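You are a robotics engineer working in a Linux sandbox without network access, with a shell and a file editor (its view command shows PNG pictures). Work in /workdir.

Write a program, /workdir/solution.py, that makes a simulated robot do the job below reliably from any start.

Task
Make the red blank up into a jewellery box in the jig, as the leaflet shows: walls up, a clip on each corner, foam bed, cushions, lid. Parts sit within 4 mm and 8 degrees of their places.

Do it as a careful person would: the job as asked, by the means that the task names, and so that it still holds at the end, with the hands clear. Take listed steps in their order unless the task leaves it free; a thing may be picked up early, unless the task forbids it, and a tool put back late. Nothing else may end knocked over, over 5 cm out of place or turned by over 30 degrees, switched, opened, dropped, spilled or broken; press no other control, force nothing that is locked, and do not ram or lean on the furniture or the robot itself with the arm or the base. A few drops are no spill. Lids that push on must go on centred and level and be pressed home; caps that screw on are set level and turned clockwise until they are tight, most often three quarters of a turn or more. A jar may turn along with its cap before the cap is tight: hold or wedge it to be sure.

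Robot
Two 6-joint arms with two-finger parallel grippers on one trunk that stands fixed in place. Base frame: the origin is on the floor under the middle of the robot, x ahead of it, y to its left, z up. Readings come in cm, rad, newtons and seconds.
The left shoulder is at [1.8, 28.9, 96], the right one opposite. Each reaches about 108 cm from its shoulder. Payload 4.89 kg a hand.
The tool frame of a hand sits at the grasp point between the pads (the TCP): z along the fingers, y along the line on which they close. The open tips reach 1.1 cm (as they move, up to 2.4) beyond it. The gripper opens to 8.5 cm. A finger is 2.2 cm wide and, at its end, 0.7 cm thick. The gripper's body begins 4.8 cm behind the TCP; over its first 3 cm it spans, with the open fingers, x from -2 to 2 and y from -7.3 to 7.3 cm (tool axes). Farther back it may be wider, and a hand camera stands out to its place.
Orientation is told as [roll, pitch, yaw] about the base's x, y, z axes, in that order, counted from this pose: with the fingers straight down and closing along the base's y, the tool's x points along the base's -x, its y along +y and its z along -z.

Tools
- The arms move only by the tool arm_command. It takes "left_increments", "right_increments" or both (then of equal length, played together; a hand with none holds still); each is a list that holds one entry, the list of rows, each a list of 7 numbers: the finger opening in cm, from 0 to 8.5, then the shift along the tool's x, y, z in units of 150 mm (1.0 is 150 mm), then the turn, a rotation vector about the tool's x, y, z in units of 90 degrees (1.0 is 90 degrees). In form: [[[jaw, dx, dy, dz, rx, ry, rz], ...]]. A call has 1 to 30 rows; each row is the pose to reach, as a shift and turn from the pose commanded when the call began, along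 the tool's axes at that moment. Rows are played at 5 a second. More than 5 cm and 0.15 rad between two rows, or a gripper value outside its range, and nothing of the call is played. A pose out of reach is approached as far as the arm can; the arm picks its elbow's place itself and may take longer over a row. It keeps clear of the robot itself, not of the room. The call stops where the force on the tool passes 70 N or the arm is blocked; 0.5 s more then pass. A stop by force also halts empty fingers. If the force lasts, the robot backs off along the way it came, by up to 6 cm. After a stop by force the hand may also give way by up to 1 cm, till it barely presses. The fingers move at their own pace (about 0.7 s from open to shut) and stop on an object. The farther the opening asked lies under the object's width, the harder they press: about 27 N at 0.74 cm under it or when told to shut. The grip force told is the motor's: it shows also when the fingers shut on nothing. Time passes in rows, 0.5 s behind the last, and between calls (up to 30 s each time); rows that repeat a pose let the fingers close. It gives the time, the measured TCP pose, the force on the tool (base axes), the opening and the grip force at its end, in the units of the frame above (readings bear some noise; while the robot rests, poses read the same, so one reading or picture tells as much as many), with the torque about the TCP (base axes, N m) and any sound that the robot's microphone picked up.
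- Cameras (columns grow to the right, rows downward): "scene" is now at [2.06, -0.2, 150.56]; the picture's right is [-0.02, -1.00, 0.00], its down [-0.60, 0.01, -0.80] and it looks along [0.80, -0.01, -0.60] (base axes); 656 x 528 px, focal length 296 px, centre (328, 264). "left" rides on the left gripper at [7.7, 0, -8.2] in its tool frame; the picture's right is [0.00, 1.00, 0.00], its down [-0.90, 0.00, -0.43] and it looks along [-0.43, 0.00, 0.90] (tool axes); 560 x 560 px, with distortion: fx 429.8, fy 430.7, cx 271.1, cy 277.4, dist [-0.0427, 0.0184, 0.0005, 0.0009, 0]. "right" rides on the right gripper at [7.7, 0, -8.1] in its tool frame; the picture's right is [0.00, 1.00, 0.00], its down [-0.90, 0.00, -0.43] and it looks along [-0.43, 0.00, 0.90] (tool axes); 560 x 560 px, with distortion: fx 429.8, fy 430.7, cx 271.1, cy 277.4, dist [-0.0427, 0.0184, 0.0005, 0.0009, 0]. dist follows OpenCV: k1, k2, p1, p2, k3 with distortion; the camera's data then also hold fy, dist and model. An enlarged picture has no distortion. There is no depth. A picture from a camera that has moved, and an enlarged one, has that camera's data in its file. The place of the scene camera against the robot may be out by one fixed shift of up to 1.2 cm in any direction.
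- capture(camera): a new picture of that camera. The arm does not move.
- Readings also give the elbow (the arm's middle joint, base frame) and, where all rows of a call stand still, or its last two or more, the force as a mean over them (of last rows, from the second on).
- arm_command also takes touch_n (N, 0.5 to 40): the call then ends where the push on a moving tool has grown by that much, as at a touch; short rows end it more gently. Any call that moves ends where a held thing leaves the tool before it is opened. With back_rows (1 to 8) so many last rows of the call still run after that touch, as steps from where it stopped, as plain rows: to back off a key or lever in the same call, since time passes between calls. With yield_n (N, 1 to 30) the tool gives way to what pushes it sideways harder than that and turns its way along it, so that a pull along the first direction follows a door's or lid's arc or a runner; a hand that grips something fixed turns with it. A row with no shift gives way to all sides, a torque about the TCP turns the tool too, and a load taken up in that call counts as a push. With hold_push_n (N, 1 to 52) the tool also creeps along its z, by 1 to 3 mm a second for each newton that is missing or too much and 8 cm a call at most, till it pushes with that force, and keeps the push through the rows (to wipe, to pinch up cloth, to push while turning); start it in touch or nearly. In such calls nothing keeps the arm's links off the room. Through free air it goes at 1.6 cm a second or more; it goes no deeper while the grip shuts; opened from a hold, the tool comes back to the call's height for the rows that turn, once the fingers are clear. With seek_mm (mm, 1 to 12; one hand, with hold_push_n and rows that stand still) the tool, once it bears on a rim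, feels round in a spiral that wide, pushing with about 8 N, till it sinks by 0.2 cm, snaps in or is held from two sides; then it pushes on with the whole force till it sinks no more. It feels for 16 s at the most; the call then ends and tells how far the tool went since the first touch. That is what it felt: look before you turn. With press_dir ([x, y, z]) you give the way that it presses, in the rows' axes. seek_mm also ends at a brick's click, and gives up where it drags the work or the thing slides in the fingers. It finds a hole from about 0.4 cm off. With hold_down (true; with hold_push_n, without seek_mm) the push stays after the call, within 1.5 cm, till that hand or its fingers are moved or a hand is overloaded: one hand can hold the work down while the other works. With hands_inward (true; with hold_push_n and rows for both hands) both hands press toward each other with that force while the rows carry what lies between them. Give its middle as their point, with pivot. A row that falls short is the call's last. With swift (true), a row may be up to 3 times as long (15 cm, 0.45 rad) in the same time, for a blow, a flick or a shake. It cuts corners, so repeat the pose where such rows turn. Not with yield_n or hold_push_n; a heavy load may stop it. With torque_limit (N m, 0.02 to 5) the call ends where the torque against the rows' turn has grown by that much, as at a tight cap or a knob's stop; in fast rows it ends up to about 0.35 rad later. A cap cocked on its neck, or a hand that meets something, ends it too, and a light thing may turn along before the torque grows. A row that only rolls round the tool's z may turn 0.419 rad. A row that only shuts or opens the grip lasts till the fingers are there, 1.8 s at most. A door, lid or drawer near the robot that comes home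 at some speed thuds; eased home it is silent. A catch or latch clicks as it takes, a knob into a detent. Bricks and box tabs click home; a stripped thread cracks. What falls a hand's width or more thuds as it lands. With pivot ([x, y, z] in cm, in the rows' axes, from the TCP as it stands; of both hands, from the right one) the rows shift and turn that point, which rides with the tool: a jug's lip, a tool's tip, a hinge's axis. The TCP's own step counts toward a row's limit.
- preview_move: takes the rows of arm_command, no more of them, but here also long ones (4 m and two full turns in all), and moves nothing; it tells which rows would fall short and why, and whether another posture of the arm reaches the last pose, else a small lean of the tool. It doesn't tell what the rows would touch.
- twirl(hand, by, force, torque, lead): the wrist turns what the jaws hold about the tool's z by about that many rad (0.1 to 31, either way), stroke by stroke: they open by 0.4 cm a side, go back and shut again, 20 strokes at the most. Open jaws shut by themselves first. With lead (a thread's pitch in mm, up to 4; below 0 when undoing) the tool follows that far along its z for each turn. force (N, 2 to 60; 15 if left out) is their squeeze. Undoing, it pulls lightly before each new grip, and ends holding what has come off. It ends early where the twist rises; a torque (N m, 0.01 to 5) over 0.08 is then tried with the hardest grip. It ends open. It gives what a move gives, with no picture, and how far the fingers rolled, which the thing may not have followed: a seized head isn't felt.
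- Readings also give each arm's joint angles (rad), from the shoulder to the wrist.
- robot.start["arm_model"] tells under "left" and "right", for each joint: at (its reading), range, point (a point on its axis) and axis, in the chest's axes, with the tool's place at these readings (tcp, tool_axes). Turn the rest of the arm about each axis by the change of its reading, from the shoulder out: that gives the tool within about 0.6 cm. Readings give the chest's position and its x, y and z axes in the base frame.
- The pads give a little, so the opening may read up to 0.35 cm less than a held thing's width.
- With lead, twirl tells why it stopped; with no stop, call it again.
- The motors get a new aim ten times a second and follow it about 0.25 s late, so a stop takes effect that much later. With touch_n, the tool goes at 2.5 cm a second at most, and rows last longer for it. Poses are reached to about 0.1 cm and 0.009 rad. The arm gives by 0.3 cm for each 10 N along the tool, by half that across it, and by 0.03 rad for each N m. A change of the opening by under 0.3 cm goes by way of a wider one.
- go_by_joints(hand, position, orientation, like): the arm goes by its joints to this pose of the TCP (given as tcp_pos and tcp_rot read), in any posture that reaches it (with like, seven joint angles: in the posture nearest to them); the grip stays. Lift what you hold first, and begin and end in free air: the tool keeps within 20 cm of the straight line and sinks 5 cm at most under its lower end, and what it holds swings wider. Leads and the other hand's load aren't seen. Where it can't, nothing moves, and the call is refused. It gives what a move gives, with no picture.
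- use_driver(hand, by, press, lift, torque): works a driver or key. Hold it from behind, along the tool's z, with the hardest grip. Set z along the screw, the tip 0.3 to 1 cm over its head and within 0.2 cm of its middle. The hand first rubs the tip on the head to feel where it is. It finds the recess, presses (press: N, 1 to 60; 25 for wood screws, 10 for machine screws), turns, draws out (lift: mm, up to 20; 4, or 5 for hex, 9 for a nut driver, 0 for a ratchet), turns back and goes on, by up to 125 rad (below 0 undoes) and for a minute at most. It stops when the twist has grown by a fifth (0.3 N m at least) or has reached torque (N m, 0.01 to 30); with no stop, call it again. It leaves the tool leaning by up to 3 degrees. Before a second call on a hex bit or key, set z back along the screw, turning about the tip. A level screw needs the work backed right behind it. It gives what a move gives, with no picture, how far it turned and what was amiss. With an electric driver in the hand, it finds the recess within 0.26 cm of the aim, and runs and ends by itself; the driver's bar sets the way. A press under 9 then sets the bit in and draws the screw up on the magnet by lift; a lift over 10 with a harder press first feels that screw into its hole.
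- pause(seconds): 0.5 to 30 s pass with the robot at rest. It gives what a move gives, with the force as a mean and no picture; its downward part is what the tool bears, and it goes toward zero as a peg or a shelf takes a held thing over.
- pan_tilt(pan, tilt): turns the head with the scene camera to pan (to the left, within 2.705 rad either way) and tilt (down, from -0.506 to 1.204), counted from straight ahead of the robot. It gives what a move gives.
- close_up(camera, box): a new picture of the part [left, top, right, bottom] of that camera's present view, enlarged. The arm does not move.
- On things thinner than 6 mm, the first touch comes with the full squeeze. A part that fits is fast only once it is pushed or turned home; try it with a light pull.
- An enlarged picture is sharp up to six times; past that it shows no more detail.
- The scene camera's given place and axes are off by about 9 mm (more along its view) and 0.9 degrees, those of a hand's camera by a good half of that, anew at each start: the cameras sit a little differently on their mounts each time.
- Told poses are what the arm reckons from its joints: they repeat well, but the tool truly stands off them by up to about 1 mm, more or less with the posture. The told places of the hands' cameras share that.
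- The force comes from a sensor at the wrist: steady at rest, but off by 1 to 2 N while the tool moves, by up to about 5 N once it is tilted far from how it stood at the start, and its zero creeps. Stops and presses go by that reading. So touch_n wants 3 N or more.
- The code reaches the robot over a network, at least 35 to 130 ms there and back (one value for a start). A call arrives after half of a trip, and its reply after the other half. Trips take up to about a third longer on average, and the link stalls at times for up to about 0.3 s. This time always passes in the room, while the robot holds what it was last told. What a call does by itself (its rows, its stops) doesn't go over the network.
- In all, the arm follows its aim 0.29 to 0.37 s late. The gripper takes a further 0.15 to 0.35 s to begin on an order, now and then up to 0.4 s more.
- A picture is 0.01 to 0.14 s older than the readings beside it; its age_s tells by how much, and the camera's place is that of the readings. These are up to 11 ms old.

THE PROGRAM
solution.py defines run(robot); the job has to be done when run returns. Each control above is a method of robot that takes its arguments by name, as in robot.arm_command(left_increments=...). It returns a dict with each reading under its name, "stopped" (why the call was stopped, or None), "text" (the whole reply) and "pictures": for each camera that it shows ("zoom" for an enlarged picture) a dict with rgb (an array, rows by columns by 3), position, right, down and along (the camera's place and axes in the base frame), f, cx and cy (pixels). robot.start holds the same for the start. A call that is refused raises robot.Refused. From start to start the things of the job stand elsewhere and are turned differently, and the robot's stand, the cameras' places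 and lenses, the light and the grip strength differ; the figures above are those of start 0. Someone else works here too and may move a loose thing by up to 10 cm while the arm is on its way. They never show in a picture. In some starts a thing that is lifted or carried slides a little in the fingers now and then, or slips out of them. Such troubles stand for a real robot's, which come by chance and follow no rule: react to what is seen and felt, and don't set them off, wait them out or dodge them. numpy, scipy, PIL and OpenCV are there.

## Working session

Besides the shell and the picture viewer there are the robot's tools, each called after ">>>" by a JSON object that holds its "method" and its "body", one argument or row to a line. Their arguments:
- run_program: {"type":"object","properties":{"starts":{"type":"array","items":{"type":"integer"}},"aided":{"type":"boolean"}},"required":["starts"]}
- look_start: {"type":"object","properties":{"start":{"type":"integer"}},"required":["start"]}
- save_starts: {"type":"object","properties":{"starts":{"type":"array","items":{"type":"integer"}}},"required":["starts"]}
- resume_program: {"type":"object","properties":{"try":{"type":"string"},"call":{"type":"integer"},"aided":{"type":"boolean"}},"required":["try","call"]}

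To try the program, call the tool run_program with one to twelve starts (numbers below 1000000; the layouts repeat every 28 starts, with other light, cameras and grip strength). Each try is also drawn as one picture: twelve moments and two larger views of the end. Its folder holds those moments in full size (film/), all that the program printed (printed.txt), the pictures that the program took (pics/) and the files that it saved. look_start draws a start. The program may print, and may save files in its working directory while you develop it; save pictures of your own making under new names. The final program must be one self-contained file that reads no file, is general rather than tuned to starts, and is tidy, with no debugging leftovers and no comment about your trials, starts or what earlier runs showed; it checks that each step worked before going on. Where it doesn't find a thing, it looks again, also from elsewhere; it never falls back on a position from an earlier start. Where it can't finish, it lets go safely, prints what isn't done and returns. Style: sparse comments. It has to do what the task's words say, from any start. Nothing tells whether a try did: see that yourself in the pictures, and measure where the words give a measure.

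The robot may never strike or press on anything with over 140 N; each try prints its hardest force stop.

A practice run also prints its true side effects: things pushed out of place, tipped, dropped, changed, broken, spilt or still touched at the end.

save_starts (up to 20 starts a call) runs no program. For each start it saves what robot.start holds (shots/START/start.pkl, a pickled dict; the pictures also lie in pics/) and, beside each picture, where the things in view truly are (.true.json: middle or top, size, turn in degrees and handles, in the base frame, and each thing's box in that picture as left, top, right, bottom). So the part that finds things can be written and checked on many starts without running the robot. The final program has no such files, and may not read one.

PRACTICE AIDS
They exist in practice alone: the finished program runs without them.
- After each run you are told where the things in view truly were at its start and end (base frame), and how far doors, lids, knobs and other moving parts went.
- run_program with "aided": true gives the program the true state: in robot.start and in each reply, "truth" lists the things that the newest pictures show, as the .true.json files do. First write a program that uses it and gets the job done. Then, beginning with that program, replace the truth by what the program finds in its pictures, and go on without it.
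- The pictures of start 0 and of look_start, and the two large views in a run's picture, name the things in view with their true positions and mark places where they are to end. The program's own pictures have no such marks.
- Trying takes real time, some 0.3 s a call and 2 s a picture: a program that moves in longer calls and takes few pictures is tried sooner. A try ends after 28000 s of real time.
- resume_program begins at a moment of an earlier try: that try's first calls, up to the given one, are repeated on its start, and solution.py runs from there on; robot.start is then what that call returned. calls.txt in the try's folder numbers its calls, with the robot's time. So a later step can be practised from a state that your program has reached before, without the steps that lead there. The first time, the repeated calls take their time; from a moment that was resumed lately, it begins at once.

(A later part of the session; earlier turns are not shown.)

View /workdir/runs/003_start1/pics/000_scene.png

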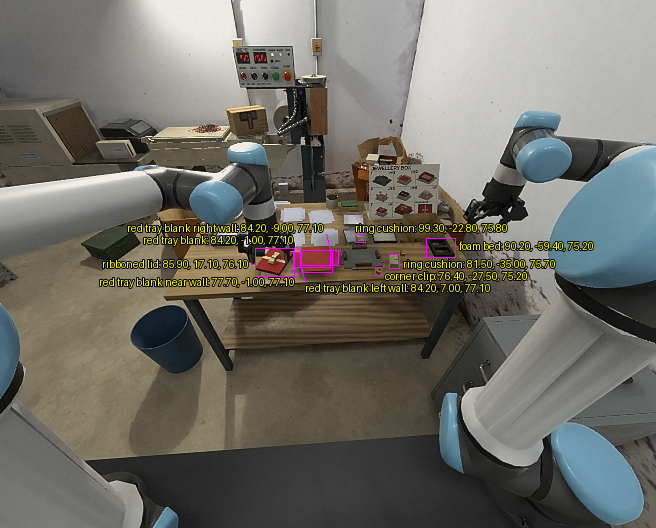

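```bash
cd /workdir; cat > tab.py <<'E'
import json,pickle
for s in range(28):
    T={}
    for c in ['scene','left','right']:
        for t in json.load(open(f'shots/{s}/pics/000_{c}.true.json'))['things']:
            T[(t['name'],tuple(t['centre']))]=t
    st=pickle.load(open(f'shots/{s}/start.pkl','rb'))
    print('---',s,st['left_tcp_pos'],st['right_tcp_pos'],st['head pan, tilt'],st['chest position'])
    for t in T.values():
        if 'wall' in t['name']: continue
        print('  ',t['name'],t['centre'],t.get('size'),'yaw',t.get('yaw'),'tilt',t.get('tilt'),t.get('foot_top_z'))
E
python3 tab.py; python3 -c "
import numpy,scipy,cv2,PIL;print(numpy.__version__,scipy.__version__,cv2.__version__,PIL.__version__)
import importlib
for m in ['matplotlib','sklearn','torch','mujoco','skimage','numba']:
    try: importlib.import_module(m);print(m)
    except Exception as e: print('no',m)
"; which gcc g++ cc
```

```text
--- 0 [54.75, 12.11, 101.85] [53.13, -31.09, 104.0] [-0.019, 0.649] [0.01, -0.0, 96.0]
   red tray blank [84.2, 9.0, 77.1] [13.0, 10.0, 0.2] yaw -90.0 tilt 0 [77.0, 77.2]
   corner clip [70.9, -11.7, 73.8] [2.4, 2.4, 1.6] yaw -165.0 tilt 180 [73.0, 74.6]
   corner clip [93.7, -39.7, 75.2] [2.4, 2.4, 1.6] yaw 28.0 tilt 0 [74.4, 76.0]
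   corner clip [75.5, -4.3, 75.2] [2.4, 2.4, 1.6] yaw -116.0 tilt 0 [74.4, 76.0]
   corner clip [86.1, -26.1, 75.2] [2.4, 2.4, 1.6] yaw -93.0 tilt 0 [74.4, 76.0]
   foam bed [80.3, -45.8, 75.2] [12.1, 9.1, 1.6] yaw 110.0 tilt 0 [74.4, 76.0]
   ring cushion [99.5, -34.2, 75.0] [3.6, 6.3, 2.7] yaw 103.0 tilt 33 [72.9, 77.1]
   ring cushion [87.4, -31.8, 75.7] [3.6, 6.3, 2.7] yaw 104.0 tilt 0 [74.4, 77.1]
   ribboned lid [84.5, 31.0, 76.1] [14.5, 11.5, 3.5] yaw -173.0 tilt 0 [74.4, 77.9]
--- 1 [54.84, 11.69, 103.2] [59.73, -50.94, 107.0] [-0.066, 0.738] [-0.02, -0.0, 95.98]
   red tray blank [84.2, -1.0, 77.1] [13.0, 10.0, 0.2] yaw -90.0 tilt 0 [77.0, 77.2]
   corner clip [97.0, -49.4, 74.2] [2.4, 2.4, 1.6] yaw -90.0 tilt 90 [73.0, 75.3]
   corner clip [76.4, -27.5, 75.2] [2.4, 2.4, 1.6] yaw 43.0 tilt 0 [74.4, 76.0]
   corner clip [97.3, -44.1, 74.2] [2.4, 2.4, 1.6] yaw -111.0 tilt 90 [73.0, 75.3]
   corner clip [87.3, -40.7, 75.2] [2.4, 2.4, 1.6] yaw 73.0 tilt 0 [74.4, 76.0]
   foam bed [90.2, -59.4, 75.2] [12.1, 9.1, 1.6] yaw 177.0 tilt 0 [74.4, 76.0]
   ring cushion [81.5, -35.0, 75.7] [3.6, 6.3, 2.7] yaw -101.0 tilt 0 [74.4, 77.1]
   ring cushion [99.3, -22.8, 75.8] [3.6, 6.3, 2.7] yaw -87.0 tilt 28 [73.1, 78.5]
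   ribboned lid [85.9, 17.1, 76.1] [14.5, 11.5, 3.5] yaw -22.0 tilt 0 [74.4, 77.9]
--- 2 [61.17, 16.92, 100.3] [67.09, -40.78, 109.03] [-0.031, 0.771] [-0.01, 0.01, 95.99]
   red tray blank [79.2, 9.0, 77.1] [13.0, 10.0, 0.2] yaw -90.0 tilt 0 [77.0, 77.2]
   corner clip [83.2, -23.0, 75.2] [2.4, 2.4, 1.6] yaw -160.0 tilt 0 [74.4, 76.0]
   corner clip [82.0, -30.2, 75.2] [2.4, 2.4, 1.6] yaw 90.0 tilt 0 [74.4, 76.0]
   corner clip [69.1, -46.8, 75.2] [2.4, 2.4, 1.6] yaw 30.0 tilt 0 [74.4, 76.0]
   corner clip [66.8, -9.8, 74.2] [2.4, 2.4, 1.6] yaw 136.0 tilt 90 [73.0, 75.3]
   foam bed [79.5, -47.8, 75.2] [12.1, 9.1, 1.6] yaw -158.0 tilt 0 [74.4, 76.0]
   ring cushion [68.9, -21.4, 75.7] [3.6, 6.3, 2.7] yaw 78.0 tilt 0 [74.4, 77.1]
   ring cushion [93.6, -22.6, 75.9] [3.6, 6.3, 2.7] yaw -70.0 tilt 0 [74.6, 77.3]
   ribboned lid [82.4, 35.9, 75.7] [14.5, 11.5, 3.5] yaw -97.0 tilt 7 [73.0, 78.5]
   plywood board [79.2, -9.0, 75.0] [83.0, 23.0, 4.0] yaw -90.0 tilt 0 [73.0, 77.0]
   forming jig [81.2, -11.5, 75.7] [16.6, 13.6, 2.6] yaw -90.0 tilt 0 [74.4, 77.0]
--- 3 [55.0, 22.74, 98.94] [63.6, -28.03, 102.69] [0.017, 0.686] [-0.01, 0.0, 96.0]
   red tray blank [74.2, 14.0, 77.1] [13.0, 10.0, 0.2] yaw -90.0 tilt 0 [77.0, 77.2]
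   corner clip [81.2, -28.9, 75.2] [2.4, 2.4, 1.6] yaw 127.0 tilt 0 [74.4, 76.0]
   corner clip [71.3, -27.3, 75.2] [2.4, 2.4, 1.6] yaw -75.0 tilt 0 [74.4, 76.0]
   corner clip [86.8, -3.5, 74.2] [2.4, 2.4, 1.6] yaw -93.0 tilt 90 [73.0, 75.3]
   corner clip [82.2, -20.3, 75.2] [2.4, 2.4, 1.6] yaw 116.0 tilt 0 [74.4, 76.0]
   foam bed [72.3, -44.5, 75.2] [12.1, 9.1, 1.6] yaw -143.0 tilt 0 [74.4, 76.0]
   ring cushion [89.0, -26.0, 75.9] [3.6, 6.3, 2.7] yaw -44.0 tilt 0 [74.6, 77.3]
   ring cushion [86.8, -12.7, 75.9] [3.6, 6.3, 2.7] yaw 18.0 tilt 2 [74.4, 77.4]
   ribboned lid [68.7, 33.6, 76.1] [14.5, 11.5, 3.5] yaw -121.0 tilt 0 [74.4, 77.9]
   forming jig [76.2, -6.5, 75.7] [16.6, 13.6, 2.6] yaw -90.0 tilt 0 [74.4, 77.0]
   plywood board [74.2, -4.0, 75.0] [83.0, 23.0, 4.0] yaw -90.0 tilt 0 [73.0, 77.0]
--- 4 [65.36, 26.35, 100.27] [67.75, -32.61, 103.57] [-0.031, 0.634] [0.0, 0.01, 96.0]
   red tray blank [79.2, 19.0, 77.1] [13.0, 10.0, 0.2] yaw -90.0 tilt 0 [77.0, 77.2]
   corner clip [88.7, -31.6, 75.2] [2.4, 2.4, 1.6] yaw 1.0 tilt 0 [74.4, 76.0]
   corner clip [81.4, -24.8, 75.2] [2.4, 2.4, 1.6] yaw 73.0 tilt 0 [74.4, 76.0]
   corner clip [95.1, -5.2, 74.4] [2.4, 2.4, 1.6] yaw -129.0 tilt 90 [73.2, 75.5]
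   foam bed [75.9, -39.8, 75.2] [12.1, 9.1, 1.6] yaw 32.0 tilt 0 [74.4, 76.0]
   ring cushion [88.8, -16.5, 75.7] [3.6, 6.3, 2.7] yaw 103.0 tilt 0 [74.4, 77.1]
   ring cushion [70.2, -20.6, 75.7] [3.6, 6.3, 2.7] yaw -92.0 tilt 0 [74.4, 77.1]
   ribboned lid [81.5, 44.8, 75.9] [14.5, 11.5, 3.5] yaw 133.0 tilt 7 [73.0, 78.7]
   plywood board [79.2, 1.0, 75.0] [83.0, 23.0, 4.0] yaw -90.0 tilt 0 [73.0, 77.0]
   forming jig [81.2, -1.5, 75.7] [16.6, 13.6, 2.6] yaw -90.0 tilt 0 [74.4, 77.0]
--- 5 [63.65, 19.04, 104.81] [62.99, -30.46, 98.56] [-0.04, 0.761] [-0.0, 0.0, 95.98]
   red tray blank [79.2, 14.0, 77.1] [13.0, 10.0, 0.2] yaw -90.0 tilt 0 [77.0, 77.2]
   corner clip [87.1, -34.3, 75.2] [2.4, 2.4, 1.6] yaw 93.0 tilt 0 [74.4, 76.0]
   corner clip [69.0, -16.1, 75.2] [2.4, 2.4, 1.6] yaw -52.0 tilt 0 [74.4, 76.0]
   corner clip [92.4, -18.3, 74.4] [2.4, 2.4, 1.6] yaw 124.0 tilt 28 [73.1, 75.8]
   corner clip [71.0, -10.6, 75.2] [2.4, 2.4, 1.6] yaw 59.0 tilt 0 [74.4, 76.0]
   foam bed [79.2, -37.5, 75.2] [12.1, 9.1, 1.6] yaw -90.0 tilt 0 [74.4, 76.0]
   ring cushion [70.1, -39.1, 75.7] [3.6, 6.3, 2.7] yaw -14.0 tilt 0 [74.4, 77.1]
   ring cushion [76.8, -49.6, 74.8] [3.6, 6.3, 2.7] yaw 80.0 tilt 90 [73.0, 76.5]
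   ribboned lid [74.4, 33.5, 76.1] [14.5, 11.5, 3.5] yaw 108.0 tilt 0 [74.4, 77.9]
   forming jig [81.2, -6.5, 75.7] [16.6, 13.6, 2.6] yaw -90.0 tilt 0 [74.4, 77.0]
   plywood board [79.2, -4.0, 75.0] [83.0, 23.0, 4.0] yaw -90.0 tilt 0 [73.0, 77.0]
--- 6 [62.16, 22.36, 108.63] [67.55, -39.88, 98.85] [-0.01, 0.63] [-0.0, 0.01, 96.0]
   red tray blank [79.2, 9.0, 77.1] [13.0, 10.0, 0.2] yaw -90.0 tilt 0 [77.0, 77.2]
   corner clip [71.4, -13.4, 75.2] [2.4, 2.4, 1.6] yaw 136.0 tilt 0 [74.4, 76.0]
   corner clip [68.0, -27.1, 74.4] [2.4, 2.4, 1.6] yaw 71.0 tilt 39 [73.0, 75.8]
   corner clip [81.4, -45.9, 75.2] [2.4, 2.4, 1.6] yaw 137.0 tilt 0 [74.4, 76.0]
   corner clip [70.0, -44.9, 75.2] [2.4, 2.4, 1.6] yaw 150.0 tilt 0 [74.4, 76.0]
   foam bed [83.0, -33.3, 75.2] [12.1, 9.1, 1.6] yaw 94.0 tilt 0 [74.4, 76.0]
   ring cushion [92.9, -20.1, 76.0] [3.6, 6.3, 2.7] yaw 128.0 tilt 4 [74.4, 77.6]
   ring cushion [94.7, -29.6, 75.6] [3.6, 6.3, 2.7] yaw 133.0 tilt 22 [73.1, 78.1]
   ribboned lid [85.4, 26.8, 76.1] [14.5, 11.5, 3.5] yaw 171.0 tilt 0 [74.4, 77.9]
   forming jig [81.2, -11.5, 75.7] [16.6, 13.6, 2.6] yaw -90.0 tilt 0 [74.4, 77.0]
   small packing box [100.5, -46.0, 76.5] [17.0, 15.0, 7.0] yaw -90.0 tilt 0 [73.0, 80.0]
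   plywood board [79.2, -9.0, 75.0] [83.0, 23.0, 4.0] yaw -90.0 tilt 0 [73.0, 77.0]
--- 7 [59.03, 20.73, 108.4] [68.05, -42.69, 108.3] [-0.07, 0.752] [-0.0, -0.01, 96.0]
   red tray blank [79.2, 4.0, 77.1] [13.0, 10.0, 0.2] yaw -90.0 tilt 0 [77.0, 77.2]
   corner clip [69.3, -51.0, 75.2] [2.4, 2.4, 1.6] yaw -63.0 tilt 0 [74.4, 76.0]
   corner clip [93.7, -23.5, 73.8] [2.4, 2.4, 1.6] yaw 178.0 tilt 0 [73.0, 74.6]
   corner clip [83.9, -33.9, 75.2] [2.4, 2.4, 1.6] yaw -120.0 tilt 0 [74.4, 76.0]
   corner clip [77.8, -28.7, 75.2] [2.4, 2.4, 1.6] yaw -160.0 tilt 0 [74.4, 76.0]
   foam bed [79.1, -49.6, 75.2] [12.1, 9.1, 1.6] yaw 113.0 tilt 0 [74.4, 76.0]
   ring cushion [95.9, -7.3, 75.0] [3.6, 6.3, 2.7] yaw 90.0 tilt 90 [73.2, 76.8]
   ring cushion [94.9, -37.7, 75.6] [3.6, 6.3, 2.7] yaw -132.0 tilt 27 [72.9, 78.2]
   ribboned lid [75.4, 25.8, 76.1] [14.5, 11.5, 3.5] yaw -111.0 tilt 0 [74.4, 77.9]
   forming jig [81.2, -16.5, 75.7] [16.6, 13.6, 2.6] yaw -90.0 tilt 0 [74.4, 77.0]
--- 8 [52.46, 19.72, 105.64] [52.33, -31.27, 109.06] [-0.11, 0.604] [0.0, 0.01, 96.0]
   red tray blank [84.2, 9.0, 77.1] [13.0, 10.0, 0.2] yaw -90.0 tilt 0 [77.0, 77.2]
   corner clip [75.6, -13.7, 75.2] [2.4, 2.4, 1.6] yaw 25.0 tilt 0 [74.4, 76.0]
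   corner clip [97.1, -10.7, 74.6] [2.4, 2.4, 1.6] yaw 102.0 tilt 53 [73.0, 76.2]
   corner clip [72.9, -22.1, 74.1] [2.4, 2.4, 1.6] yaw -26.0 tilt 90 [72.8, 75.4]
   corner clip [95.0, -36.9, 75.2] [2.4, 2.4, 1.6] yaw 66.0 tilt 0 [74.4, 76.0]
   foam bed [78.1, -43.5, 75.2] [12.1, 9.1, 1.6] yaw -155.0 tilt 0 [74.4, 76.0]
   ring cushion [79.7, -30.5, 75.7] [3.6, 6.3, 2.7] yaw 100.0 tilt 0 [74.4, 77.1]
   ring cushion [99.3, -29.6, 75.8] [3.6, 6.3, 2.7] yaw -51.0 tilt 26 [73.1, 78.4]
   ribboned lid [90.2, 29.2, 76.1] [14.5, 11.5, 3.5] yaw -154.0 tilt 9 [73.0, 79.3]
--- 9 [68.23, 31.13, 104.47] [52.06, -20.7, 104.11] [0.047, 0.539] [-0.01, 0.01, 96.01]
   red tray blank [84.2, 14.0, 77.1] [13.0, 10.0, 0.2] yaw -90.0 tilt 0 [77.0, 77.2]
   corner clip [76.9, -30.7, 75.2] [2.4, 2.4, 1.6] yaw -164.0 tilt 0 [74.4, 76.0]
   corner clip [71.4, -21.5, 73.8] [2.4, 2.4, 1.6] yaw 171.0 tilt 0 [73.0, 74.6]
   corner clip [75.1, 5.5, 75.2] [2.4, 2.4, 1.6] yaw 151.0 tilt 0 [74.4, 76.0]
   corner clip [87.1, -27.0, 75.2] [2.4, 2.4, 1.6] yaw 30.0 tilt 0 [74.4, 76.0]
   foam bed [87.9, -36.7, 75.2] [12.1, 9.1, 1.6] yaw -18.0 tilt 0 [74.4, 76.0]
   ring cushion [102.5, -23.9, 75.2] [3.6, 6.3, 2.7] yaw -150.0 tilt 32 [73.1, 77.3]
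   ring cushion [74.3, -39.0, 75.7] [3.6, 6.3, 2.7] yaw -140.0 tilt 0 [74.4, 77.1]
   ribboned lid [79.9, 37.0, 76.0] [14.5, 11.5, 3.5] yaw -21.0 tilt 8 [73.0, 78.9]
--- 10 [53.6, 16.46, 109.04] [62.78, -27.38, 103.84] [-0.044, 0.62] [0.02, 0.01, 96.02]
   red tray blank [84.2, 14.0, 77.1] [13.0, 10.0, 0.2] yaw -90.0 tilt 0 [77.0, 77.2]
   corner clip [76.7, -1.7, 75.2] [2.4, 2.4, 1.6] yaw 98.0 tilt 0 [74.4, 76.0]
   corner clip [100.9, -19.3, 74.3] [2.4, 2.4, 1.6] yaw 162.0 tilt 90 [73.0, 75.6]
   corner clip [72.9, -14.9, 74.4] [2.4, 2.4, 1.6] yaw 63.0 tilt 41 [72.9, 75.8]
   corner clip [92.4, -32.7, 75.2] [2.4, 2.4, 1.6] yaw -18.0 tilt 0 [74.4, 76.0]
   foam bed [77.7, -42.1, 75.2] [12.1, 9.1, 1.6] yaw -159.0 tilt 0 [74.4, 76.0]
   ring cushion [81.2, -26.8, 75.7] [3.6, 6.3, 2.7] yaw 177.0 tilt 0 [74.4, 77.1]
   ring cushion [93.9, -24.0, 75.7] [3.6, 6.3, 2.7] yaw -102.0 tilt 0 [74.4, 77.1]
   ribboned lid [78.0, 36.6, 76.1] [14.5, 11.5, 3.5] yaw -75.0 tilt 11 [73.0, 79.2]
   forming jig [86.2, -6.5, 75.7] [16.6, 13.6, 2.6] yaw -90.0 tilt 0 [74.4, 77.0]
   plywood board [84.2, -4.0, 75.0] [83.0, 23.0, 4.0] yaw -90.0 tilt 0 [73.0, 77.0]
--- 11 [55.19, 9.69, 107.74] [58.9, -45.05, 104.93] [-0.033, 0.764] [-0.0, 0.01, 96.0]
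   red tray blank [79.2, 4.0, 77.1] [13.0, 10.0, 0.2] yaw -90.0 tilt 0 [77.0, 77.2]
   corner clip [72.0, -33.2, 75.2] [2.4, 2.4, 1.6] yaw 106.0 tilt 0 [74.4, 76.0]
   corner clip [71.3, -44.7, 75.2] [2.4, 2.4, 1.6] yaw 63.0 tilt 0 [74.4, 76.0]
   corner clip [93.3, -31.5, 75.4] [2.4, 2.4, 1.6] yaw 144.0 tilt 0 [74.6, 76.2]
   foam bed [79.2, -47.5, 75.2] [12.1, 9.1, 1.6] yaw -90.0 tilt 0 [74.4, 76.0]
   ring cushion [94.5, -38.5, 74.3] [3.6, 6.3, 2.7] yaw -93.0 tilt 0 [73.0, 75.7]
   ring cushion [88.5, -50.8, 75.7] [3.6, 6.3, 2.7] yaw 178.0 tilt 0 [74.4, 77.1]
   ribboned lid [73.2, 27.5, 75.8] [14.5, 11.5, 3.5] yaw 175.0 tilt 7 [73.0, 78.6]
--- 12 [63.86, 25.3, 100.58] [59.05, -29.77, 99.43] [0.014, 0.531] [-0.0, -0.01, 96.01]
   red tray blank [84.2, 14.0, 77.1] [13.0, 10.0, 0.2] yaw -90.0 tilt 0 [77.0, 77.2]
   corner clip [100.9, -9.6, 74.0] [2.4, 2.4, 1.6] yaw 75.0 tilt 180 [73.2, 74.8]
   corner clip [101.0, -26.2, 74.0] [2.4, 2.4, 1.6] yaw 89.0 tilt 0 [73.2, 74.8]
   corner clip [76.0, 3.5, 75.2] [2.4, 2.4, 1.6] yaw -138.0 tilt 0 [74.4, 76.0]
   corner clip [78.1, -44.1, 75.2] [2.4, 2.4, 1.6] yaw 8.0 tilt 0 [74.4, 76.0]
   foam bed [88.1, -36.8, 75.2] [12.1, 9.1, 1.6] yaw -16.0 tilt 0 [74.4, 76.0]
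   ring cushion [75.6, -33.4, 75.7] [3.6, 6.3, 2.7] yaw 43.0 tilt 0 [74.4, 77.1]
   ring cushion [74.1, -14.4, 75.7] [3.6, 6.3, 2.7] yaw -20.0 tilt 0 [74.4, 77.1]
   ribboned lid [81.1, 36.7, 76.1] [14.5, 11.5, 3.5] yaw 172.0 tilt 0 [74.4, 77.9]
   forming jig [86.2, -6.5, 75.7] [16.6, 13.6, 2.6] yaw -90.0 tilt 0 [74.4, 77.0]
   plywood board [84.2, -4.0, 75.0] [83.0, 23.0, 4.0] yaw -90.0 tilt 0 [73.0, 77.0]
--- 13 [66.06, 34.43, 98.41] [53.97, -15.33, 105.21] [0.08, 0.77] [0.01, -0.01, 96.01]
   red tray blank [79.2, 19.0, 77.1] [13.0, 10.0, 0.2] yaw -90.0 tilt 0 [77.0, 77.2]
   corner clip [73.6, -20.8, 75.2] [2.4, 2.4, 1.6] yaw 171.0 tilt 0 [74.4, 76.0]
   corner clip [86.7, -31.8, 75.2] [2.4, 2.4, 1.6] yaw -139.0 tilt 0 [74.4, 76.0]
   corner clip [95.6, -15.7, 74.0] [2.4, 2.4, 1.6] yaw 1.0 tilt 180 [73.2, 74.8]
   corner clip [69.3, 8.4, 75.2] [2.4, 2.4, 1.6] yaw 87.0 tilt 0 [74.4, 76.0]
   foam bed [79.2, -32.5, 75.2] [12.1, 9.1, 1.6] yaw -90.0 tilt 0 [74.4, 76.0]
   ring cushion [69.7, -0.5, 75.7] [3.6, 6.3, 2.7] yaw -148.0 tilt 0 [74.4, 77.1]
   ring cushion [84.9, -18.8, 75.7] [3.6, 6.3, 2.7] yaw -141.0 tilt 0 [74.4, 77.1]
   ribboned lid [83.6, 42.3, 76.0] [14.5, 11.5, 3.5] yaw 141.0 tilt 8 [73.0, 78.9]
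--- 14 [54.12, 14.68, 102.22] [63.84, -23.42, 104.88] [-0.154, 0.766] [-0.01, -0.01, 96.0]
   red tray blank [79.2, 9.0, 77.1] [13.0, 10.0, 0.2] yaw -90.0 tilt 0 [77.0, 77.2]
   corner clip [78.2, -41.0, 75.2] [2.4, 2.4, 1.6] yaw -92.0 tilt 0 [74.4, 76.0]
   corner clip [66.6, -9.9, 73.8] [2.4, 2.4, 1.6] yaw 127.0 tilt 0 [73.0, 74.6]
   corner clip [90.6, -34.3, 75.2] [2.4, 2.4, 1.6] yaw 91.0 tilt 0 [74.4, 76.0]
   corner clip [86.2, -22.9, 75.2] [2.4, 2.4, 1.6] yaw 163.0 tilt 0 [74.4, 76.0]
   foam bed [81.6, -52.3, 74.9] [12.1, 9.1, 1.6] yaw -52.0 tilt 9 [73.0, 76.9]
   ring cushion [93.2, -17.3, 76.1] [3.6, 6.3, 2.7] yaw -107.0 tilt 7 [74.4, 77.9]
   ring cushion [84.6, -29.7, 75.7] [3.6, 6.3, 2.7] yaw 8.0 tilt 0 [74.4, 77.1]
   ribboned lid [88.3, 28.1, 75.9] [14.5, 11.5, 3.5] yaw 156.0 tilt 8 [73.0, 78.7]
   forming jig [81.2, -11.5, 75.7] [16.6, 13.6, 2.6] yaw -90.0 tilt 0 [74.4, 77.0]
   plywood board [79.2, -9.0, 75.0] [83.0, 23.0, 4.0] yaw -90.0 tilt 0 [73.0, 77.0]
--- 15 [62.97, 30.29, 105.3] [57.19, -28.08, 101.54] [-0.038, 0.557] [0.02, 0.01, 95.99]
   red tray blank [84.2, 19.0, 77.1] [13.0, 10.0, 0.2] yaw -90.0 tilt 0 [77.0, 77.2]
   corner clip [85.9, -30.1, 75.2] [2.4, 2.4, 1.6] yaw -74.0 tilt 0 [74.4, 76.0]
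   corner clip [79.3, -30.0, 75.2] [2.4, 2.4, 1.6] yaw -8.0 tilt 0 [74.4, 76.0]
   corner clip [73.4, 1.4, 75.2] [2.4, 2.4, 1.6] yaw 140.0 tilt 0 [74.4, 76.1]
   corner clip [98.5, -19.2, 74.7] [2.4, 2.4, 1.6] yaw -9.0 tilt 32 [73.2, 76.3]
   foam bed [81.9, -41.1, 75.1] [12.1, 9.1, 1.6] yaw -115.0 tilt 10 [73.0, 77.2]
   ring cushion [79.0, -17.3, 75.7] [3.6, 6.3, 2.7] yaw 72.0 tilt 0 [74.4, 77.1]
   ring cushion [92.4, -29.7, 75.7] [3.6, 6.3, 2.7] yaw 88.0 tilt 0 [74.4, 77.1]
   ribboned lid [80.8, 43.6, 76.0] [14.5, 11.5, 3.5] yaw 112.0 tilt 8 [73.0, 79.0]
--- 16 [68.88, 30.97, 100.86] [64.7, -20.95, 102.6] [0.049, 0.766] [-0.01, 0.01, 96.0]
   red tray blank [79.2, 19.0, 77.1] [13.0, 10.0, 0.2] yaw -90.0 tilt 0 [77.0, 77.2]
   corner clip [95.2, -21.4, 74.1] [2.4, 2.4, 1.6] yaw -162.0 tilt 90 [72.8, 75.4]
   corner clip [83.7, -37.3, 75.2] [2.4, 2.4, 1.6] yaw -29.0 tilt 0 [74.4, 76.0]
   corner clip [89.0, -33.9, 75.2] [2.4, 2.4, 1.6] yaw 104.0 tilt 0 [74.4, 76.0]
   corner clip [84.2, -14.0, 75.2] [2.4, 2.4, 1.6] yaw -115.0 tilt 0 [74.4, 76.0]
   foam bed [73.2, -35.4, 75.2] [12.1, 9.1, 1.6] yaw -173.0 tilt 0 [74.4, 76.0]
   ring cushion [72.4, -14.9, 75.7] [3.6, 6.3, 2.7] yaw 18.0 tilt 0 [74.4, 77.1]
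   ring cushion [69.3, -6.8, 75.7] [3.6, 6.3, 2.7] yaw -108.0 tilt 0 [74.4, 77.1]
   ribboned lid [78.1, 45.0, 75.8] [14.5, 11.5, 3.5] yaw -88.0 tilt 8 [73.0, 78.6]
   forming jig [81.2, -1.5, 75.7] [16.6, 13.6, 2.6] yaw -90.0 tilt 0 [74.4, 77.0]
   plywood board [79.2, 1.0, 75.0] [83.0, 23.0, 4.0] yaw -90.0 tilt 0 [73.0, 77.0]
--- 17 [59.78, 20.61, 98.53] [67.84, -36.67, 108.36] [0.012, 0.785] [0.01, 0.01, 95.98]
   red tray blank [79.2, 14.0, 77.1] [13.0, 10.0, 0.2] yaw -90.0 tilt 0 [77.0, 77.2]
   corner clip [95.6, -23.8, 74.0] [2.4, 2.4, 1.6] yaw 19.0 tilt 0 [73.2, 74.8]
   corner clip [68.1, -31.2, 74.4] [2.4, 2.4, 1.6] yaw -177.0 tilt 38 [73.0, 75.7]
   corner clip [80.6, -18.2, 75.2] [2.4, 2.4, 1.6] yaw 104.0 tilt 0 [74.4, 76.0]
   corner clip [90.7, -17.2, 74.1] [2.4, 2.4, 1.6] yaw 20.0 tilt 90 [72.8, 75.4]
   foam bed [80.4, -40.8, 75.2] [12.1, 9.1, 1.6] yaw 83.0 tilt 0 [74.4, 76.0]
   ring cushion [67.9, -12.7, 75.7] [3.6, 6.3, 2.7] yaw 168.0 tilt 0 [74.4, 77.1]
   ring cushion [88.5, -23.9, 75.7] [3.6, 6.3, 2.7] yaw 161.0 tilt 0 [74.4, 77.1]
   ribboned lid [76.6, 36.9, 76.1] [14.5, 11.5, 3.5] yaw 2.0 tilt 0 [74.4, 77.9]
   plywood board [79.2, -4.0, 75.0] [83.0, 23.0, 4.0] yaw -90.0 tilt 0 [73.0, 77.0]
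   forming jig [81.2, -6.5, 75.7] [16.6, 13.6, 2.6] yaw -90.0 tilt 0 [74.4, 77.0]
--- 18 [59.25, 10.12, 104.57] [66.3, -32.35, 101.92] [0.019, 0.733] [0.01, 0.03, 95.99]
   red tray blank [84.2, 9.0, 77.1] [13.0, 10.0, 0.2] yaw -90.0 tilt 0 [77.0, 77.2]
   corner clip [100.2, -25.1, 74.0] [2.4, 2.4, 1.6] yaw 180.0 tilt 0 [73.2, 74.8]
   corner clip [76.8, -29.1, 75.2] [2.4, 2.4, 1.6] yaw -42.0 tilt 0 [74.4, 76.0]
   corner clip [76.6, 0.2, 75.2] [2.4, 2.4, 1.6] yaw -114.0 tilt 0 [74.4, 76.0]
   corner clip [76.3, -38.7, 75.2] [2.4, 2.4, 1.6] yaw 8.0 tilt 0 [74.4, 76.0]
   foam bed [88.7, -51.4, 75.1] [12.1, 9.1, 1.6] yaw 114.0 tilt 10 [73.0, 77.1]
   ring cushion [98.5, -33.7, 75.7] [3.6, 6.3, 2.7] yaw 52.0 tilt 34 [72.8, 78.5]
   ring cushion [98.3, -18.4, 75.9] [3.6, 6.3, 2.7] yaw -121.0 tilt 17 [73.7, 78.0]
   ribboned lid [78.8, 34.0, 76.0] [14.5, 11.5, 3.5] yaw 120.0 tilt 8 [73.0, 78.9]
   forming jig [86.2, -11.5, 75.7] [16.6, 13.6, 2.6] yaw -90.0 tilt 0 [74.4, 77.0]
   plywood board [84.2, -9.0, 75.0] [83.0, 23.0, 4.0] yaw -90.0 tilt 0 [73.0, 77.0]
--- 19 [54.35, 13.74, 106.23] [55.4, -25.62, 103.56] [-0.058, 0.78] [-0.0, -0.0, 96.01]
   red tray blank [74.2, 9.0, 77.1] [13.0, 10.0, 0.2] yaw -90.0 tilt 0 [77.0, 77.2]
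   corner clip [63.5, -8.1, 75.2] [2.4, 2.4, 1.6] yaw -9.0 tilt 0 [74.4, 76.0]
   corner clip [90.0, -4.9, 73.5] [2.4, 2.4, 1.6] yaw 172.0 tilt 90 [71.8, 75.2]
   corner clip [86.8, -13.2, 74.0] [2.4, 2.4, 1.6] yaw 84.0 tilt 121 [72.2, 75.8]
   corner clip [70.8, -28.4, 75.2] [2.4, 2.4, 1.6] yaw -49.0 tilt 0 [74.4, 76.0]
   foam bed [77.2, -43.0, 75.2] [12.1, 9.1, 1.6] yaw 149.0 tilt 0 [74.4, 76.0]
   ring cushion [89.5, -27.7, 75.5] [3.6, 6.3, 2.7] yaw 58.0 tilt 18 [73.1, 77.9]
   ring cushion [64.2, -44.2, 75.7] [3.6, 6.3, 2.7] yaw 34.0 tilt 0 [74.4, 77.1]
   ribboned lid [82.3, 32.4, 75.8] [14.5, 11.5, 3.5] yaw -83.0 tilt 6 [73.0, 78.5]
   forming jig [76.2, -11.5, 75.7] [16.6, 13.6, 2.6] yaw -90.0 tilt 0 [74.4, 77.0]
   plywood board [74.2, -9.0, 75.0] [83.0, 23.0, 4.0] yaw -90.0 tilt 0 [73.0, 77.0]
--- 20 [54.45, 13.3, 101.63] [57.93, -31.4, 102.33] [-0.089, 0.688] [0.01, 0.02, 96.01]
   red tray blank [74.2, 9.0, 77.1] [13.0, 10.0, 0.2] yaw -90.0 tilt 0 [77.0, 77.2]
   corner clip [66.5, -9.5, 75.2] [2.4, 2.4, 1.6] yaw -128.0 tilt 0 [74.4, 76.0]
   corner clip [77.2, -22.5, 75.2] [2.4, 2.4, 1.6] yaw 2.0 tilt 0 [74.4, 76.0]
   corner clip [63.0, -39.2, 75.2] [2.4, 2.4, 1.6] yaw -47.0 tilt 0 [74.4, 76.0]
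   corner clip [61.4, -22.0, 73.8] [2.4, 2.4, 1.6] yaw 5.0 tilt 0 [73.0, 74.6]
   foam bed [76.5, -50.2, 75.2] [12.1, 9.1, 1.6] yaw 140.0 tilt 0 [74.4, 76.0]
   ring cushion [90.6, -32.3, 75.7] [3.6, 6.3, 2.7] yaw -72.0 tilt 23 [73.1, 78.4]
   ring cushion [88.2, -12.4, 76.1] [3.6, 6.3, 2.7] yaw -74.0 tilt 0 [74.8, 77.5]
   ribboned lid [70.9, 30.4, 76.1] [14.5, 11.5, 3.5] yaw -28.0 tilt 0 [74.4, 77.9]
   forming jig [76.2, -11.5, 75.7] [16.6, 13.6, 2.6] yaw -90.0 tilt 0 [74.4, 77.0]
   plywood board [74.2, -9.0, 75.0] [83.0, 23.0, 4.0] yaw -90.0 tilt 0 [73.0, 77.0]
--- 21 [62.79, 12.05, 104.06] [54.2, -38.4, 108.65] [-0.152, 0.724] [-0.01, 0.01, 96.01]
   red tray blank [84.2, -1.0, 77.1] [13.0, 10.0, 0.2] yaw -90.0 tilt 0 [77.0, 77.2]
   corner clip [96.9, -37.2, 74.5] [2.4, 2.4, 1.6] yaw 125.0 tilt 41 [72.7, 76.2]
   corner clip [90.1, -40.8, 75.2] [2.4, 2.4, 1.6] yaw -40.0 tilt 0 [74.4, 76.0]
   corner clip [73.9, -13.2, 75.2] [2.4, 2.4, 1.6] yaw 145.0 tilt 0 [74.4, 76.0]
   corner clip [74.4, -49.9, 75.2] [2.4, 2.4, 1.6] yaw -61.0 tilt 0 [74.4, 76.0]
   foam bed [81.8, -62.0, 74.9] [12.1, 9.1, 1.6] yaw 85.0 tilt 10 [73.0, 76.9]
   ring cushion [75.4, -22.8, 75.7] [3.6, 6.3, 2.7] yaw -160.0 tilt 0 [74.4, 77.1]
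   ring cushion [93.8, -48.5, 75.7] [3.6, 6.3, 2.7] yaw -157.0 tilt 0 [74.4, 77.1]
   ribboned lid [85.3, 20.1, 76.1] [14.5, 11.5, 3.5] yaw 171.0 tilt 0 [74.4, 77.9]
--- 22 [52.36, 19.88, 107.39] [68.98, -35.71, 102.51] [0.042, 0.597] [0.01, -0.0, 96.01]
   red tray blank [84.2, 9.0, 77.1] [13.0, 10.0, 0.2] yaw -90.0 tilt 0 [77.0, 77.2]
   corner clip [74.9, -23.9, 75.2] [2.4, 2.4, 1.6] yaw -87.0 tilt 0 [74.4, 76.0]
   corner clip [103.9, -26.8, 74.4] [2.4, 2.4, 1.6] yaw -53.0 tilt 90 [73.2, 75.5]
   corner clip [92.3, -45.8, 75.2] [2.4, 2.4, 1.6] yaw 51.0 tilt 0 [74.4, 76.0]
   corner clip [93.4, -22.8, 75.2] [2.4, 2.4, 1.6] yaw -163.0 tilt 0 [74.4, 76.0]
   foam bed [79.7, -44.0, 75.2] [12.1, 9.1, 1.6] yaw 51.0 tilt 0 [74.4, 76.0]
   ring cushion [73.0, -18.0, 75.7] [3.6, 6.3, 2.7] yaw -4.0 tilt 0 [74.4, 77.1]
   ring cushion [82.1, -32.9, 75.7] [3.6, 6.3, 2.7] yaw 86.0 tilt 0 [74.4, 77.1]
   ribboned lid [86.2, 30.1, 76.1] [14.5, 11.5, 3.5] yaw 129.0 tilt 0 [74.4, 77.9]
   forming jig [86.2, -11.5, 75.7] [16.6, 13.6, 2.6] yaw -90.0 tilt 0 [74.4, 77.0]
   plywood board [84.2, -9.0, 75.0] [83.0, 23.0, 4.0] yaw -90.0 tilt 0 [73.0, 77.0]
--- 23 [51.08, 22.99, 104.04] [51.82, -21.29, 103.88] [-0.073, 0.618] [0.01, 0.01, 96.01]
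   red tray blank [84.2, 19.0, 77.1] [13.0, 10.0, 0.2] yaw -90.0 tilt 0 [77.0, 77.2]
   corner clip [84.2, -16.9, 75.2] [2.4, 2.4, 1.6] yaw 97.0 tilt 0 [74.4, 76.0]
   corner clip [88.0, -23.6, 75.2] [2.4, 2.4, 1.6] yaw -98.0 tilt 0 [74.4, 76.0]
   foam bed [84.2, -32.5, 75.2] [12.1, 9.1, 1.6] yaw -90.0 tilt 0 [74.4, 76.0]
   ring cushion [74.2, -9.0, 75.7] [3.6, 6.3, 2.7] yaw 178.0 tilt 0 [74.4, 77.1]
   ring cushion [98.6, -6.3, 76.1] [3.6, 6.3, 2.7] yaw -28.0 tilt 0 [74.8, 77.5]
   ribboned lid [83.6, 44.6, 75.9] [14.5, 11.5, 3.5] yaw 105.0 tilt 8 [73.0, 78.7]
--- 24 [64.82, 32.43, 105.01] [61.64, -24.28, 100.24] [0.04, 0.78] [-0.01, -0.0, 96.01]
   red tray blank [79.2, 19.0, 77.1] [13.0, 10.0, 0.2] yaw -90.0 tilt 0 [77.0, 77.2]
   corner clip [69.4, 7.5, 75.2] [2.4, 2.4, 1.6] yaw 156.0 tilt 0 [74.4, 76.0]
   corner clip [79.1, -19.9, 75.2] [2.4, 2.4, 1.6] yaw -175.0 tilt 0 [74.4, 76.0]
   corner clip [89.7, -25.8, 75.0] [2.4, 2.4, 1.6] yaw -95.0 tilt 12 [73.9, 76.0]
   corner clip [68.1, -22.4, 74.1] [2.4, 2.4, 1.6] yaw -179.0 tilt 90 [72.8, 75.4]
   foam bed [82.6, -37.2, 75.2] [12.1, 9.1, 1.6] yaw 140.0 tilt 0 [74.4, 76.0]
   ring cushion [94.4, -19.2, 75.9] [3.6, 6.3, 2.7] yaw 72.0 tilt 0 [74.6, 77.3]
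   ring cushion [98.1, -1.2, 75.0] [3.6, 6.3, 2.7] yaw -22.0 tilt 90 [73.2, 76.7]
   ribboned lid [76.8, 39.5, 76.1] [14.5, 11.5, 3.5] yaw 170.0 tilt 0 [74.4, 77.9]
   forming jig [81.2, -1.5, 75.7] [16.6, 13.6, 2.6] yaw -90.0 tilt 0 [74.4, 77.0]
   plywood board [79.2, 1.0, 75.0] [83.0, 23.0, 4.0] yaw -90.0 tilt 0 [73.0, 77.0]
--- 25 [51.18, 22.88, 106.6] [60.69, -29.61, 98.47] [-0.051, 0.639] [0.0, 0.01, 96.0]
   red tray blank [79.2, 19.0, 77.1] [13.0, 10.0, 0.2] yaw -90.0 tilt 0 [77.0, 77.2]
   corner clip [69.6, -34.2, 75.2] [2.4, 2.4, 1.6] yaw 171.0 tilt 0 [74.4, 76.0]
   corner clip [82.5, -22.6, 75.2] [2.4, 2.4, 1.6] yaw 110.0 tilt 0 [74.4, 76.0]
   corner clip [87.3, -31.4, 75.2] [2.4, 2.4, 1.6] yaw -61.0 tilt 0 [74.4, 76.0]
   corner clip [97.0, -24.8, 73.8] [2.4, 2.4, 1.6] yaw -27.0 tilt 180 [73.0, 74.6]
   foam bed [79.2, -32.5, 75.2] [12.1, 9.1, 1.6] yaw -90.0 tilt 0 [74.4, 76.0]
   ring cushion [76.4, -15.1, 75.7] [3.6, 6.3, 2.7] yaw -142.0 tilt 0 [74.4, 77.1]
   ring cushion [96.5, 2.4, 75.8] [3.6, 6.3, 2.7] yaw 39.0 tilt 23 [73.1, 78.4]
   ribboned lid [82.7, 39.6, 76.1] [14.5, 11.5, 3.5] yaw -36.0 tilt 0 [74.4, 77.9]
   forming jig [81.2, -1.5, 75.7] [16.6, 13.6, 2.6] yaw -90.0 tilt 0 [74.4, 77.0]
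   plywood board [79.2, 1.0, 75.0] [83.0, 23.0, 4.0] yaw -90.0 tilt 0 [73.0, 77.0]
--- 26 [65.27, 30.59, 103.76] [53.37, -17.06, 105.67] [-0.086, 0.756] [-0.04, -0.01, 96.0]
   red tray blank [79.2, 14.0, 77.1] [13.0, 10.0, 0.2] yaw -90.0 tilt 0 [77.0, 77.2]
   corner clip [68.6, -16.0, 75.2] [2.4, 2.4, 1.6] yaw 162.0 tilt 0 [74.4, 76.0]
   corner clip [83.0, -18.7, 75.2] [2.4, 2.4, 1.6] yaw -136.0 tilt 0 [74.4, 76.0]
   corner clip [76.3, -23.9, 75.2] [2.4, 2.4, 1.6] yaw -98.0 tilt 0 [74.4, 76.0]
   corner clip [67.8, -8.9, 74.1] [2.4, 2.4, 1.6] yaw -4.0 tilt 90 [72.8, 75.4]
   foam bed [76.6, -46.3, 75.1] [12.1, 9.1, 1.6] yaw 63.0 tilt 10 [73.0, 77.1]
   ring cushion [94.8, -11.3, 76.1] [3.6, 6.3, 2.7] yaw -180.0 tilt 0 [74.8, 77.5]
   ring cushion [93.8, -24.5, 75.8] [3.6, 6.3, 2.7] yaw -70.0 tilt 24 [73.1, 78.4]
   ribboned lid [84.6, 32.6, 76.1] [14.5, 11.5, 3.5] yaw 85.0 tilt 0 [74.4, 77.9]
   forming jig [81.2, -6.5, 75.7] [16.6, 13.6, 2.6] yaw -90.0 tilt 0 [74.4, 77.0]
   plywood board [79.2, -4.0, 75.0] [83.0, 23.0, 4.0] yaw -90.0 tilt 0 [73.0, 77.0]
--- 27 [60.65, 20.23, 101.65] [64.4, -37.95, 98.86] [-0.021, 0.606] [-0.01, -0.0, 96.01]
   red tray blank [84.2, 4.0, 77.1] [13.0, 10.0, 0.2] yaw -90.0 tilt 0 [77.0, 77.2]
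   corner clip [90.5, -28.7, 75.2] [2.4, 2.4, 1.6] yaw 27.0 tilt 0 [74.4, 76.0]
   corner clip [97.9, -29.0, 74.0] [2.4, 2.4, 1.6] yaw -3.0 tilt 90 [72.4, 75.7]
   corner clip [76.1, -29.9, 75.2] [2.4, 2.4, 1.6] yaw -109.0 tilt 0 [74.4, 76.0]
   foam bed [83.6, -51.5, 75.2] [12.1, 9.1, 1.6] yaw 91.0 tilt 0 [74.4, 76.0]
   ring cushion [99.5, -7.3, 74.5] [3.6, 6.3, 2.7] yaw 107.0 tilt 0 [73.2, 75.9]
   ring cushion [97.7, -35.1, 75.9] [3.6, 6.3, 2.7] yaw -66.0 tilt 0 [74.6, 77.3]
   ribboned lid [90.7, 26.0, 75.9] [14.5, 11.5, 3.5] yaw 123.0 tilt 8 [73.0, 78.7]
   forming jig [86.2, -16.5, 75.7] [16.6, 13.6, 2.6] yaw -90.0 tilt 0 [74.4, 77.0]
   plywood board [84.2, -14.0, 75.0] [83.0, 23.0, 4.0] yaw -90.0 tilt 0 [73.0, 77.0]
2.3.5 1.16.1 4.12.0 12.3.0
no matplotlib
no sklearn
no torch
mujoco
no skimage
no numbawhich: no gcc in (/usr/local/sbin:/usr/local/bin:/usr/sbin:/usr/bin:/sbin:/bin)
which: no g++ in (/usr/local/sbin:/usr/local/bin:/usr/sbin:/usr/bin:/sbin:/bin)
which: no cc in (/usr/local/sbin:/usr/local/bin:/usr/sbin:/usr/bin:/sbin:/bin)
```

```bash
mkdir -p /workdir/dev; cd /workdir; cat > solution.py <<'E'
import numpy as np, pickle, time
from scipy.spatial.transform import Rotation as Rot
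R0=np.diag([-1.,1,-1])
def pose(r,h):
    return np.array(r[h+'_tcp_pos']), Rot.from_euler('xyz',r[h+'_tcp_rot']).as_matrix()@R0
def run(robot):
    st={'r':robot.start}
    def move(h,p,R,jaw=8.5):
        p0,Ra=pose(st['r'],h)
        d=Ra.T@(np.array(p)-p0); w=Rot.from_matrix(Ra.T@R).as_rotvec()
        n=int(max(np.linalg.norm(d)/4,np.linalg.norm(w)/0.12))+1
        rows=[[jaw,*(d*k/n/15),*(w*k/n/(np.pi/2))] for k in range(1,n+1)]
        r=robot.arm_command(**{h+'_increments':[rows]})
        st['r']=r
        print(r['text'], list(r.keys()), list(r['pictures']))
        return r
    def ori(pitch=0,yaw=0):
        return Rot.from_euler('xyz',[0,pitch,yaw]).as_matrix()@R0
    r=robot.close_up(camera='scene',box=[360,175,460,255]); print(r['text'])
    print({k:v for k,v in r['pictures']['zoom'].items() if k!='rgb'}, r['pictures']['zoom']['rgb'].shape)
    r=robot.close_up(camera='scene',box=[260,240,390,330])
    r=robot.close_up(camera='scene',box=[370,240,500,330])
    move('right',[80,-11.5,92],ori(0))
    robot.capture(camera='right')
    r=robot.close_up(camera='right',box=[100,100,460,460])
    print({k:v for k,v in r['pictures']['zoom'].items() if k!='rgb'}, r['pictures']['zoom']['rgb'].shape)
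    move('right',[88,-30,92],ori(0))
    robot.capture(camera='right')
    move('right',[88,-35,98],ori(-0.8))
    robot.capture(camera='right')
    move('left',[82,12,92],ori(0))
    robot.capture(camera='left')
    move('left',[82,31,92],ori(0))
    robot.capture(camera='left')
    move('left',[65,12,82],ori(-0.6))
    robot.capture(camera='left')
E
```

```text
(no output)
```

>>> {"method": "run_program", "body": {
  "starts": [0],
  "aided": true
}}

```text
start 0: the program ran to its end; ended at 15 s after 16 calls; force stops 0; side effects: none; picture: runs/004_start0/film.png
truly, at the start (base frame, cm): red tray blank middle [84.2, 9.0, 77.1], turned -90.0 degrees; corner clip middle [70.9, -11.7, 73.8], turned -165.0 degrees; corner clip middle [93.7, -39.7, 75.2], turned 28.0 degrees; corner clip middle [75.5, -4.3, 75.2], turned -116.0 degrees; corner clip middle [86.1, -26.1, 75.2], turned -93.0 degrees; foam bed middle [80.3, -45.8, 75.2], turned 110.0 degrees; ring cushion middle [99.5, -34.2, 75.0], turned 103.0 degrees; ring cushion middle [87.4, -31.8, 75.7], turned 104.0 degrees; ribboned lid middle [84.5, 31.0, 76.1], turned -173.0 degrees; red tray blank near wall middle [77.7, 9.0, 77.1], turned to -0.0 degrees (shut 90.0, open 0.0); red tray blank left wall middle [84.2, 17.0, 77.1], turned to -0.0 degrees (shut 90.0, open 0.0); red tray blank right wall middle [84.2, 1.0, 77.1], turned to -0.0 degrees (shut 90.0, open 0.0); red tray blank far wall middle [90.7, 9.0, 77.1], turned to -0.0 degrees (shut 90.0, open 0.0)
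truly, at the end (base frame, cm): red tray blank middle [84.2, 9.0, 77.1], turned -90.0 degrees; corner clip middle [70.9, -11.7, 73.8], turned -165.0 degrees; corner clip middle [93.7, -39.7, 75.2], turned 28.0 degrees; corner clip middle [75.5, -4.3, 75.2], turned -116.0 degrees; foam bed middle [80.3, -45.8, 75.2], turned 110.0 degrees; ring cushion middle [99.5, -34.2, 75.0], turned 103.0 degrees; ring cushion middle [87.4, -31.8, 75.7], turned 104.0 degrees; ribboned lid middle [84.5, 31.0, 76.1], turned -173.0 degrees; red tray blank near wall middle [77.7, 9.0, 77.1], turned to -0.0 degrees (shut 90.0, open 0.0); red tray blank left wall middle [84.2, 17.0, 77.1], turned to -0.0 degrees (shut 90.0, open 0.0); red tray blank right wall middle [84.2, 1.0, 77.1], turned to -0.0 degrees (shut 90.0, open 0.0); red tray blank far wall middle [90.7, 9.0, 77.1], turned to -0.0 degrees (shut 90.0, open 0.0); plywood board middle [84.2, -9.0, 75.0], turned -90.0 degrees; small packing box middle [105.5, -46.0, 76.5], turned -90.0 degrees; maroon box lid middle [104.0, -26.0, 73.8], turned -93.0 degrees; forming jig middle [86.2, -11.5, 75.7], turned -90.0 degrees
truly, parts that move: red tray blank near wall turns from 90 (shut) to 0 (open) degrees: -0 at the start, -0 to -0 on the way, -0 at the end; red tray blank left wall turns from 90 (shut) to 0 (open) degrees: -0 at the start, -0 to -0 on the way, -0 at the end; red tray blank right wall turns from 90 (shut) to 0 (open) degrees: -0 at the start, -0 to -0 on the way, -0 at the end; red tray blank far wall turns from 90 (shut) to 0 (open) degrees: -0 at the start, -0 to -0 on the way, -0 at the end; front right blank near short wall turns from 0 (shut) to 90 (open) degrees: 0 at the start, 0 to 0 on the way, 0 at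 the end; front left blank near short wall turns from 0 (shut) to 90 (open) degrees: 0 at the start, 0 to 0 on the way, 0 at the end; front left blank left long wall turns from 0 (shut) to 90 (open) degrees: 0 at the start, 0 to 0 on the way, 0 at the end
time_s: 13.1
left_tcp_pos: [82.04, 31.05, 92.0]
left_tcp_rot: [-0.002, -0.001, 0.0]
left_force: [-0.3, 0.1, 0.2]
left_wrist_torque: [-0.02, -0.05, 0.0]
left_finger_gap: 8.53
left_finger_force: 0.1
left_joint angles: [-0.033, 0.724, 0.0, 1.148, 1.873, 1.569, -0.033]
left_elbow: [34.2, 42.21, 127.79]
right_tcp_pos: [88.08, -34.95, 98.06]
right_tcp_rot: [0.002, -0.803, 0.002]
right_force: [-2.3, -1.4, 0.5]
right_wrist_torque: [0.16, -0.21, 0.11]
right_finger_gap: 8.53
right_finger_force: 0.1
right_joint angles: [-0.099, 0.623, 0.0, 1.569, 2.991, 1.497, -0.07]
right_elbow: [30.81, -43.81, 130.51]
left joints allow a turn about the tool's z of: [2.967, -2.967]
chest position: [0.01, 0.01, 96.0]
chest axes: [[1.0, 0.0002, 0.0], [-0.0002, 1.0, -0.0001], [0.0, 0.0001, 1.0]]
head pan, tilt: [-0.019, 0.649] ['stopped', 'text', 'time_s', 'left_tcp_pos', 'left_tcp_rot', 'left_force', 'left_wrist_torque', 'left_finger_gap', 'left_finger_force', 'left_joint angles', 'left_elbow', 'right_tcp_pos', 'right_tcp_rot', 'right_force', 'right_wrist_torque', 'right_finger_gap', 'right_finger_force', 'right_joint angles', 'right_elbow', "left joints allow a turn about the tool's z of", 'chest position', 'chest axes', 'head pan, tilt', 'truth', 'pictures'] []
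time_s: 15.2
left_tcp_pos: [64.99, 11.96, 81.92]
left_tcp_rot: [0.007, -0.604, 0.002]
left_force: [-0.1, 0.4, 0.1]
left_wrist_torque: [-0.09, 0.01, -0.02]
left_finger_gap: 8.53
left_finger_force: 0.0
left_joint angles: [0.34, 0.625, 0.0, 1.997, 3.196, 1.77, 0.286]
left_elbow: [29.2, 33.01, 130.51]
right_tcp_pos: [88.06, -35.0, 98.03]
right_tcp_rot: [0.002, -0.801, 0.0]
right_force: [-1.7, -0.9, -0.2]
right_wrist_torque: [0.12, -0.18, 0.08]
right_finger_gap: 8.53
right_finger_force: 0.1
right_joint angles: [-0.101, 0.623, 0.0, 1.569, 2.991, 1.497, -0.07]
right_elbow: [30.69, -43.79, 130.52]
left joints allow a turn about the tool's z of: [3.316, -2.793]
chest position: [0.01, -0.0, 96.0]
chest axes: [[1.0, 0.0, -0.0001], [0.0, 1.0, 0.0], [0.0001, 0.0, 1.0]]
head pan, tilt: [-0.019, 0.649] ['stopped', 'text', 'time_s', 'left_tcp_pos', 'left_tcp_rot', 'left_force', 'left_wrist_torque', 'left_finger_gap', 'left_finger_force', 'left_joint angles', 'left_elbow', 'right_tcp_pos', 'right_tcp_rot', 'right_force', 'right_wrist_torque', 'right_finger_gap', 'right_finger_force', 'right_joint angles', 'right_elbow', "left joints allow a turn about the tool's z of", 'chest position', 'chest axes', 'head pan, tilt', 'truth', 'pictures'] []
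```

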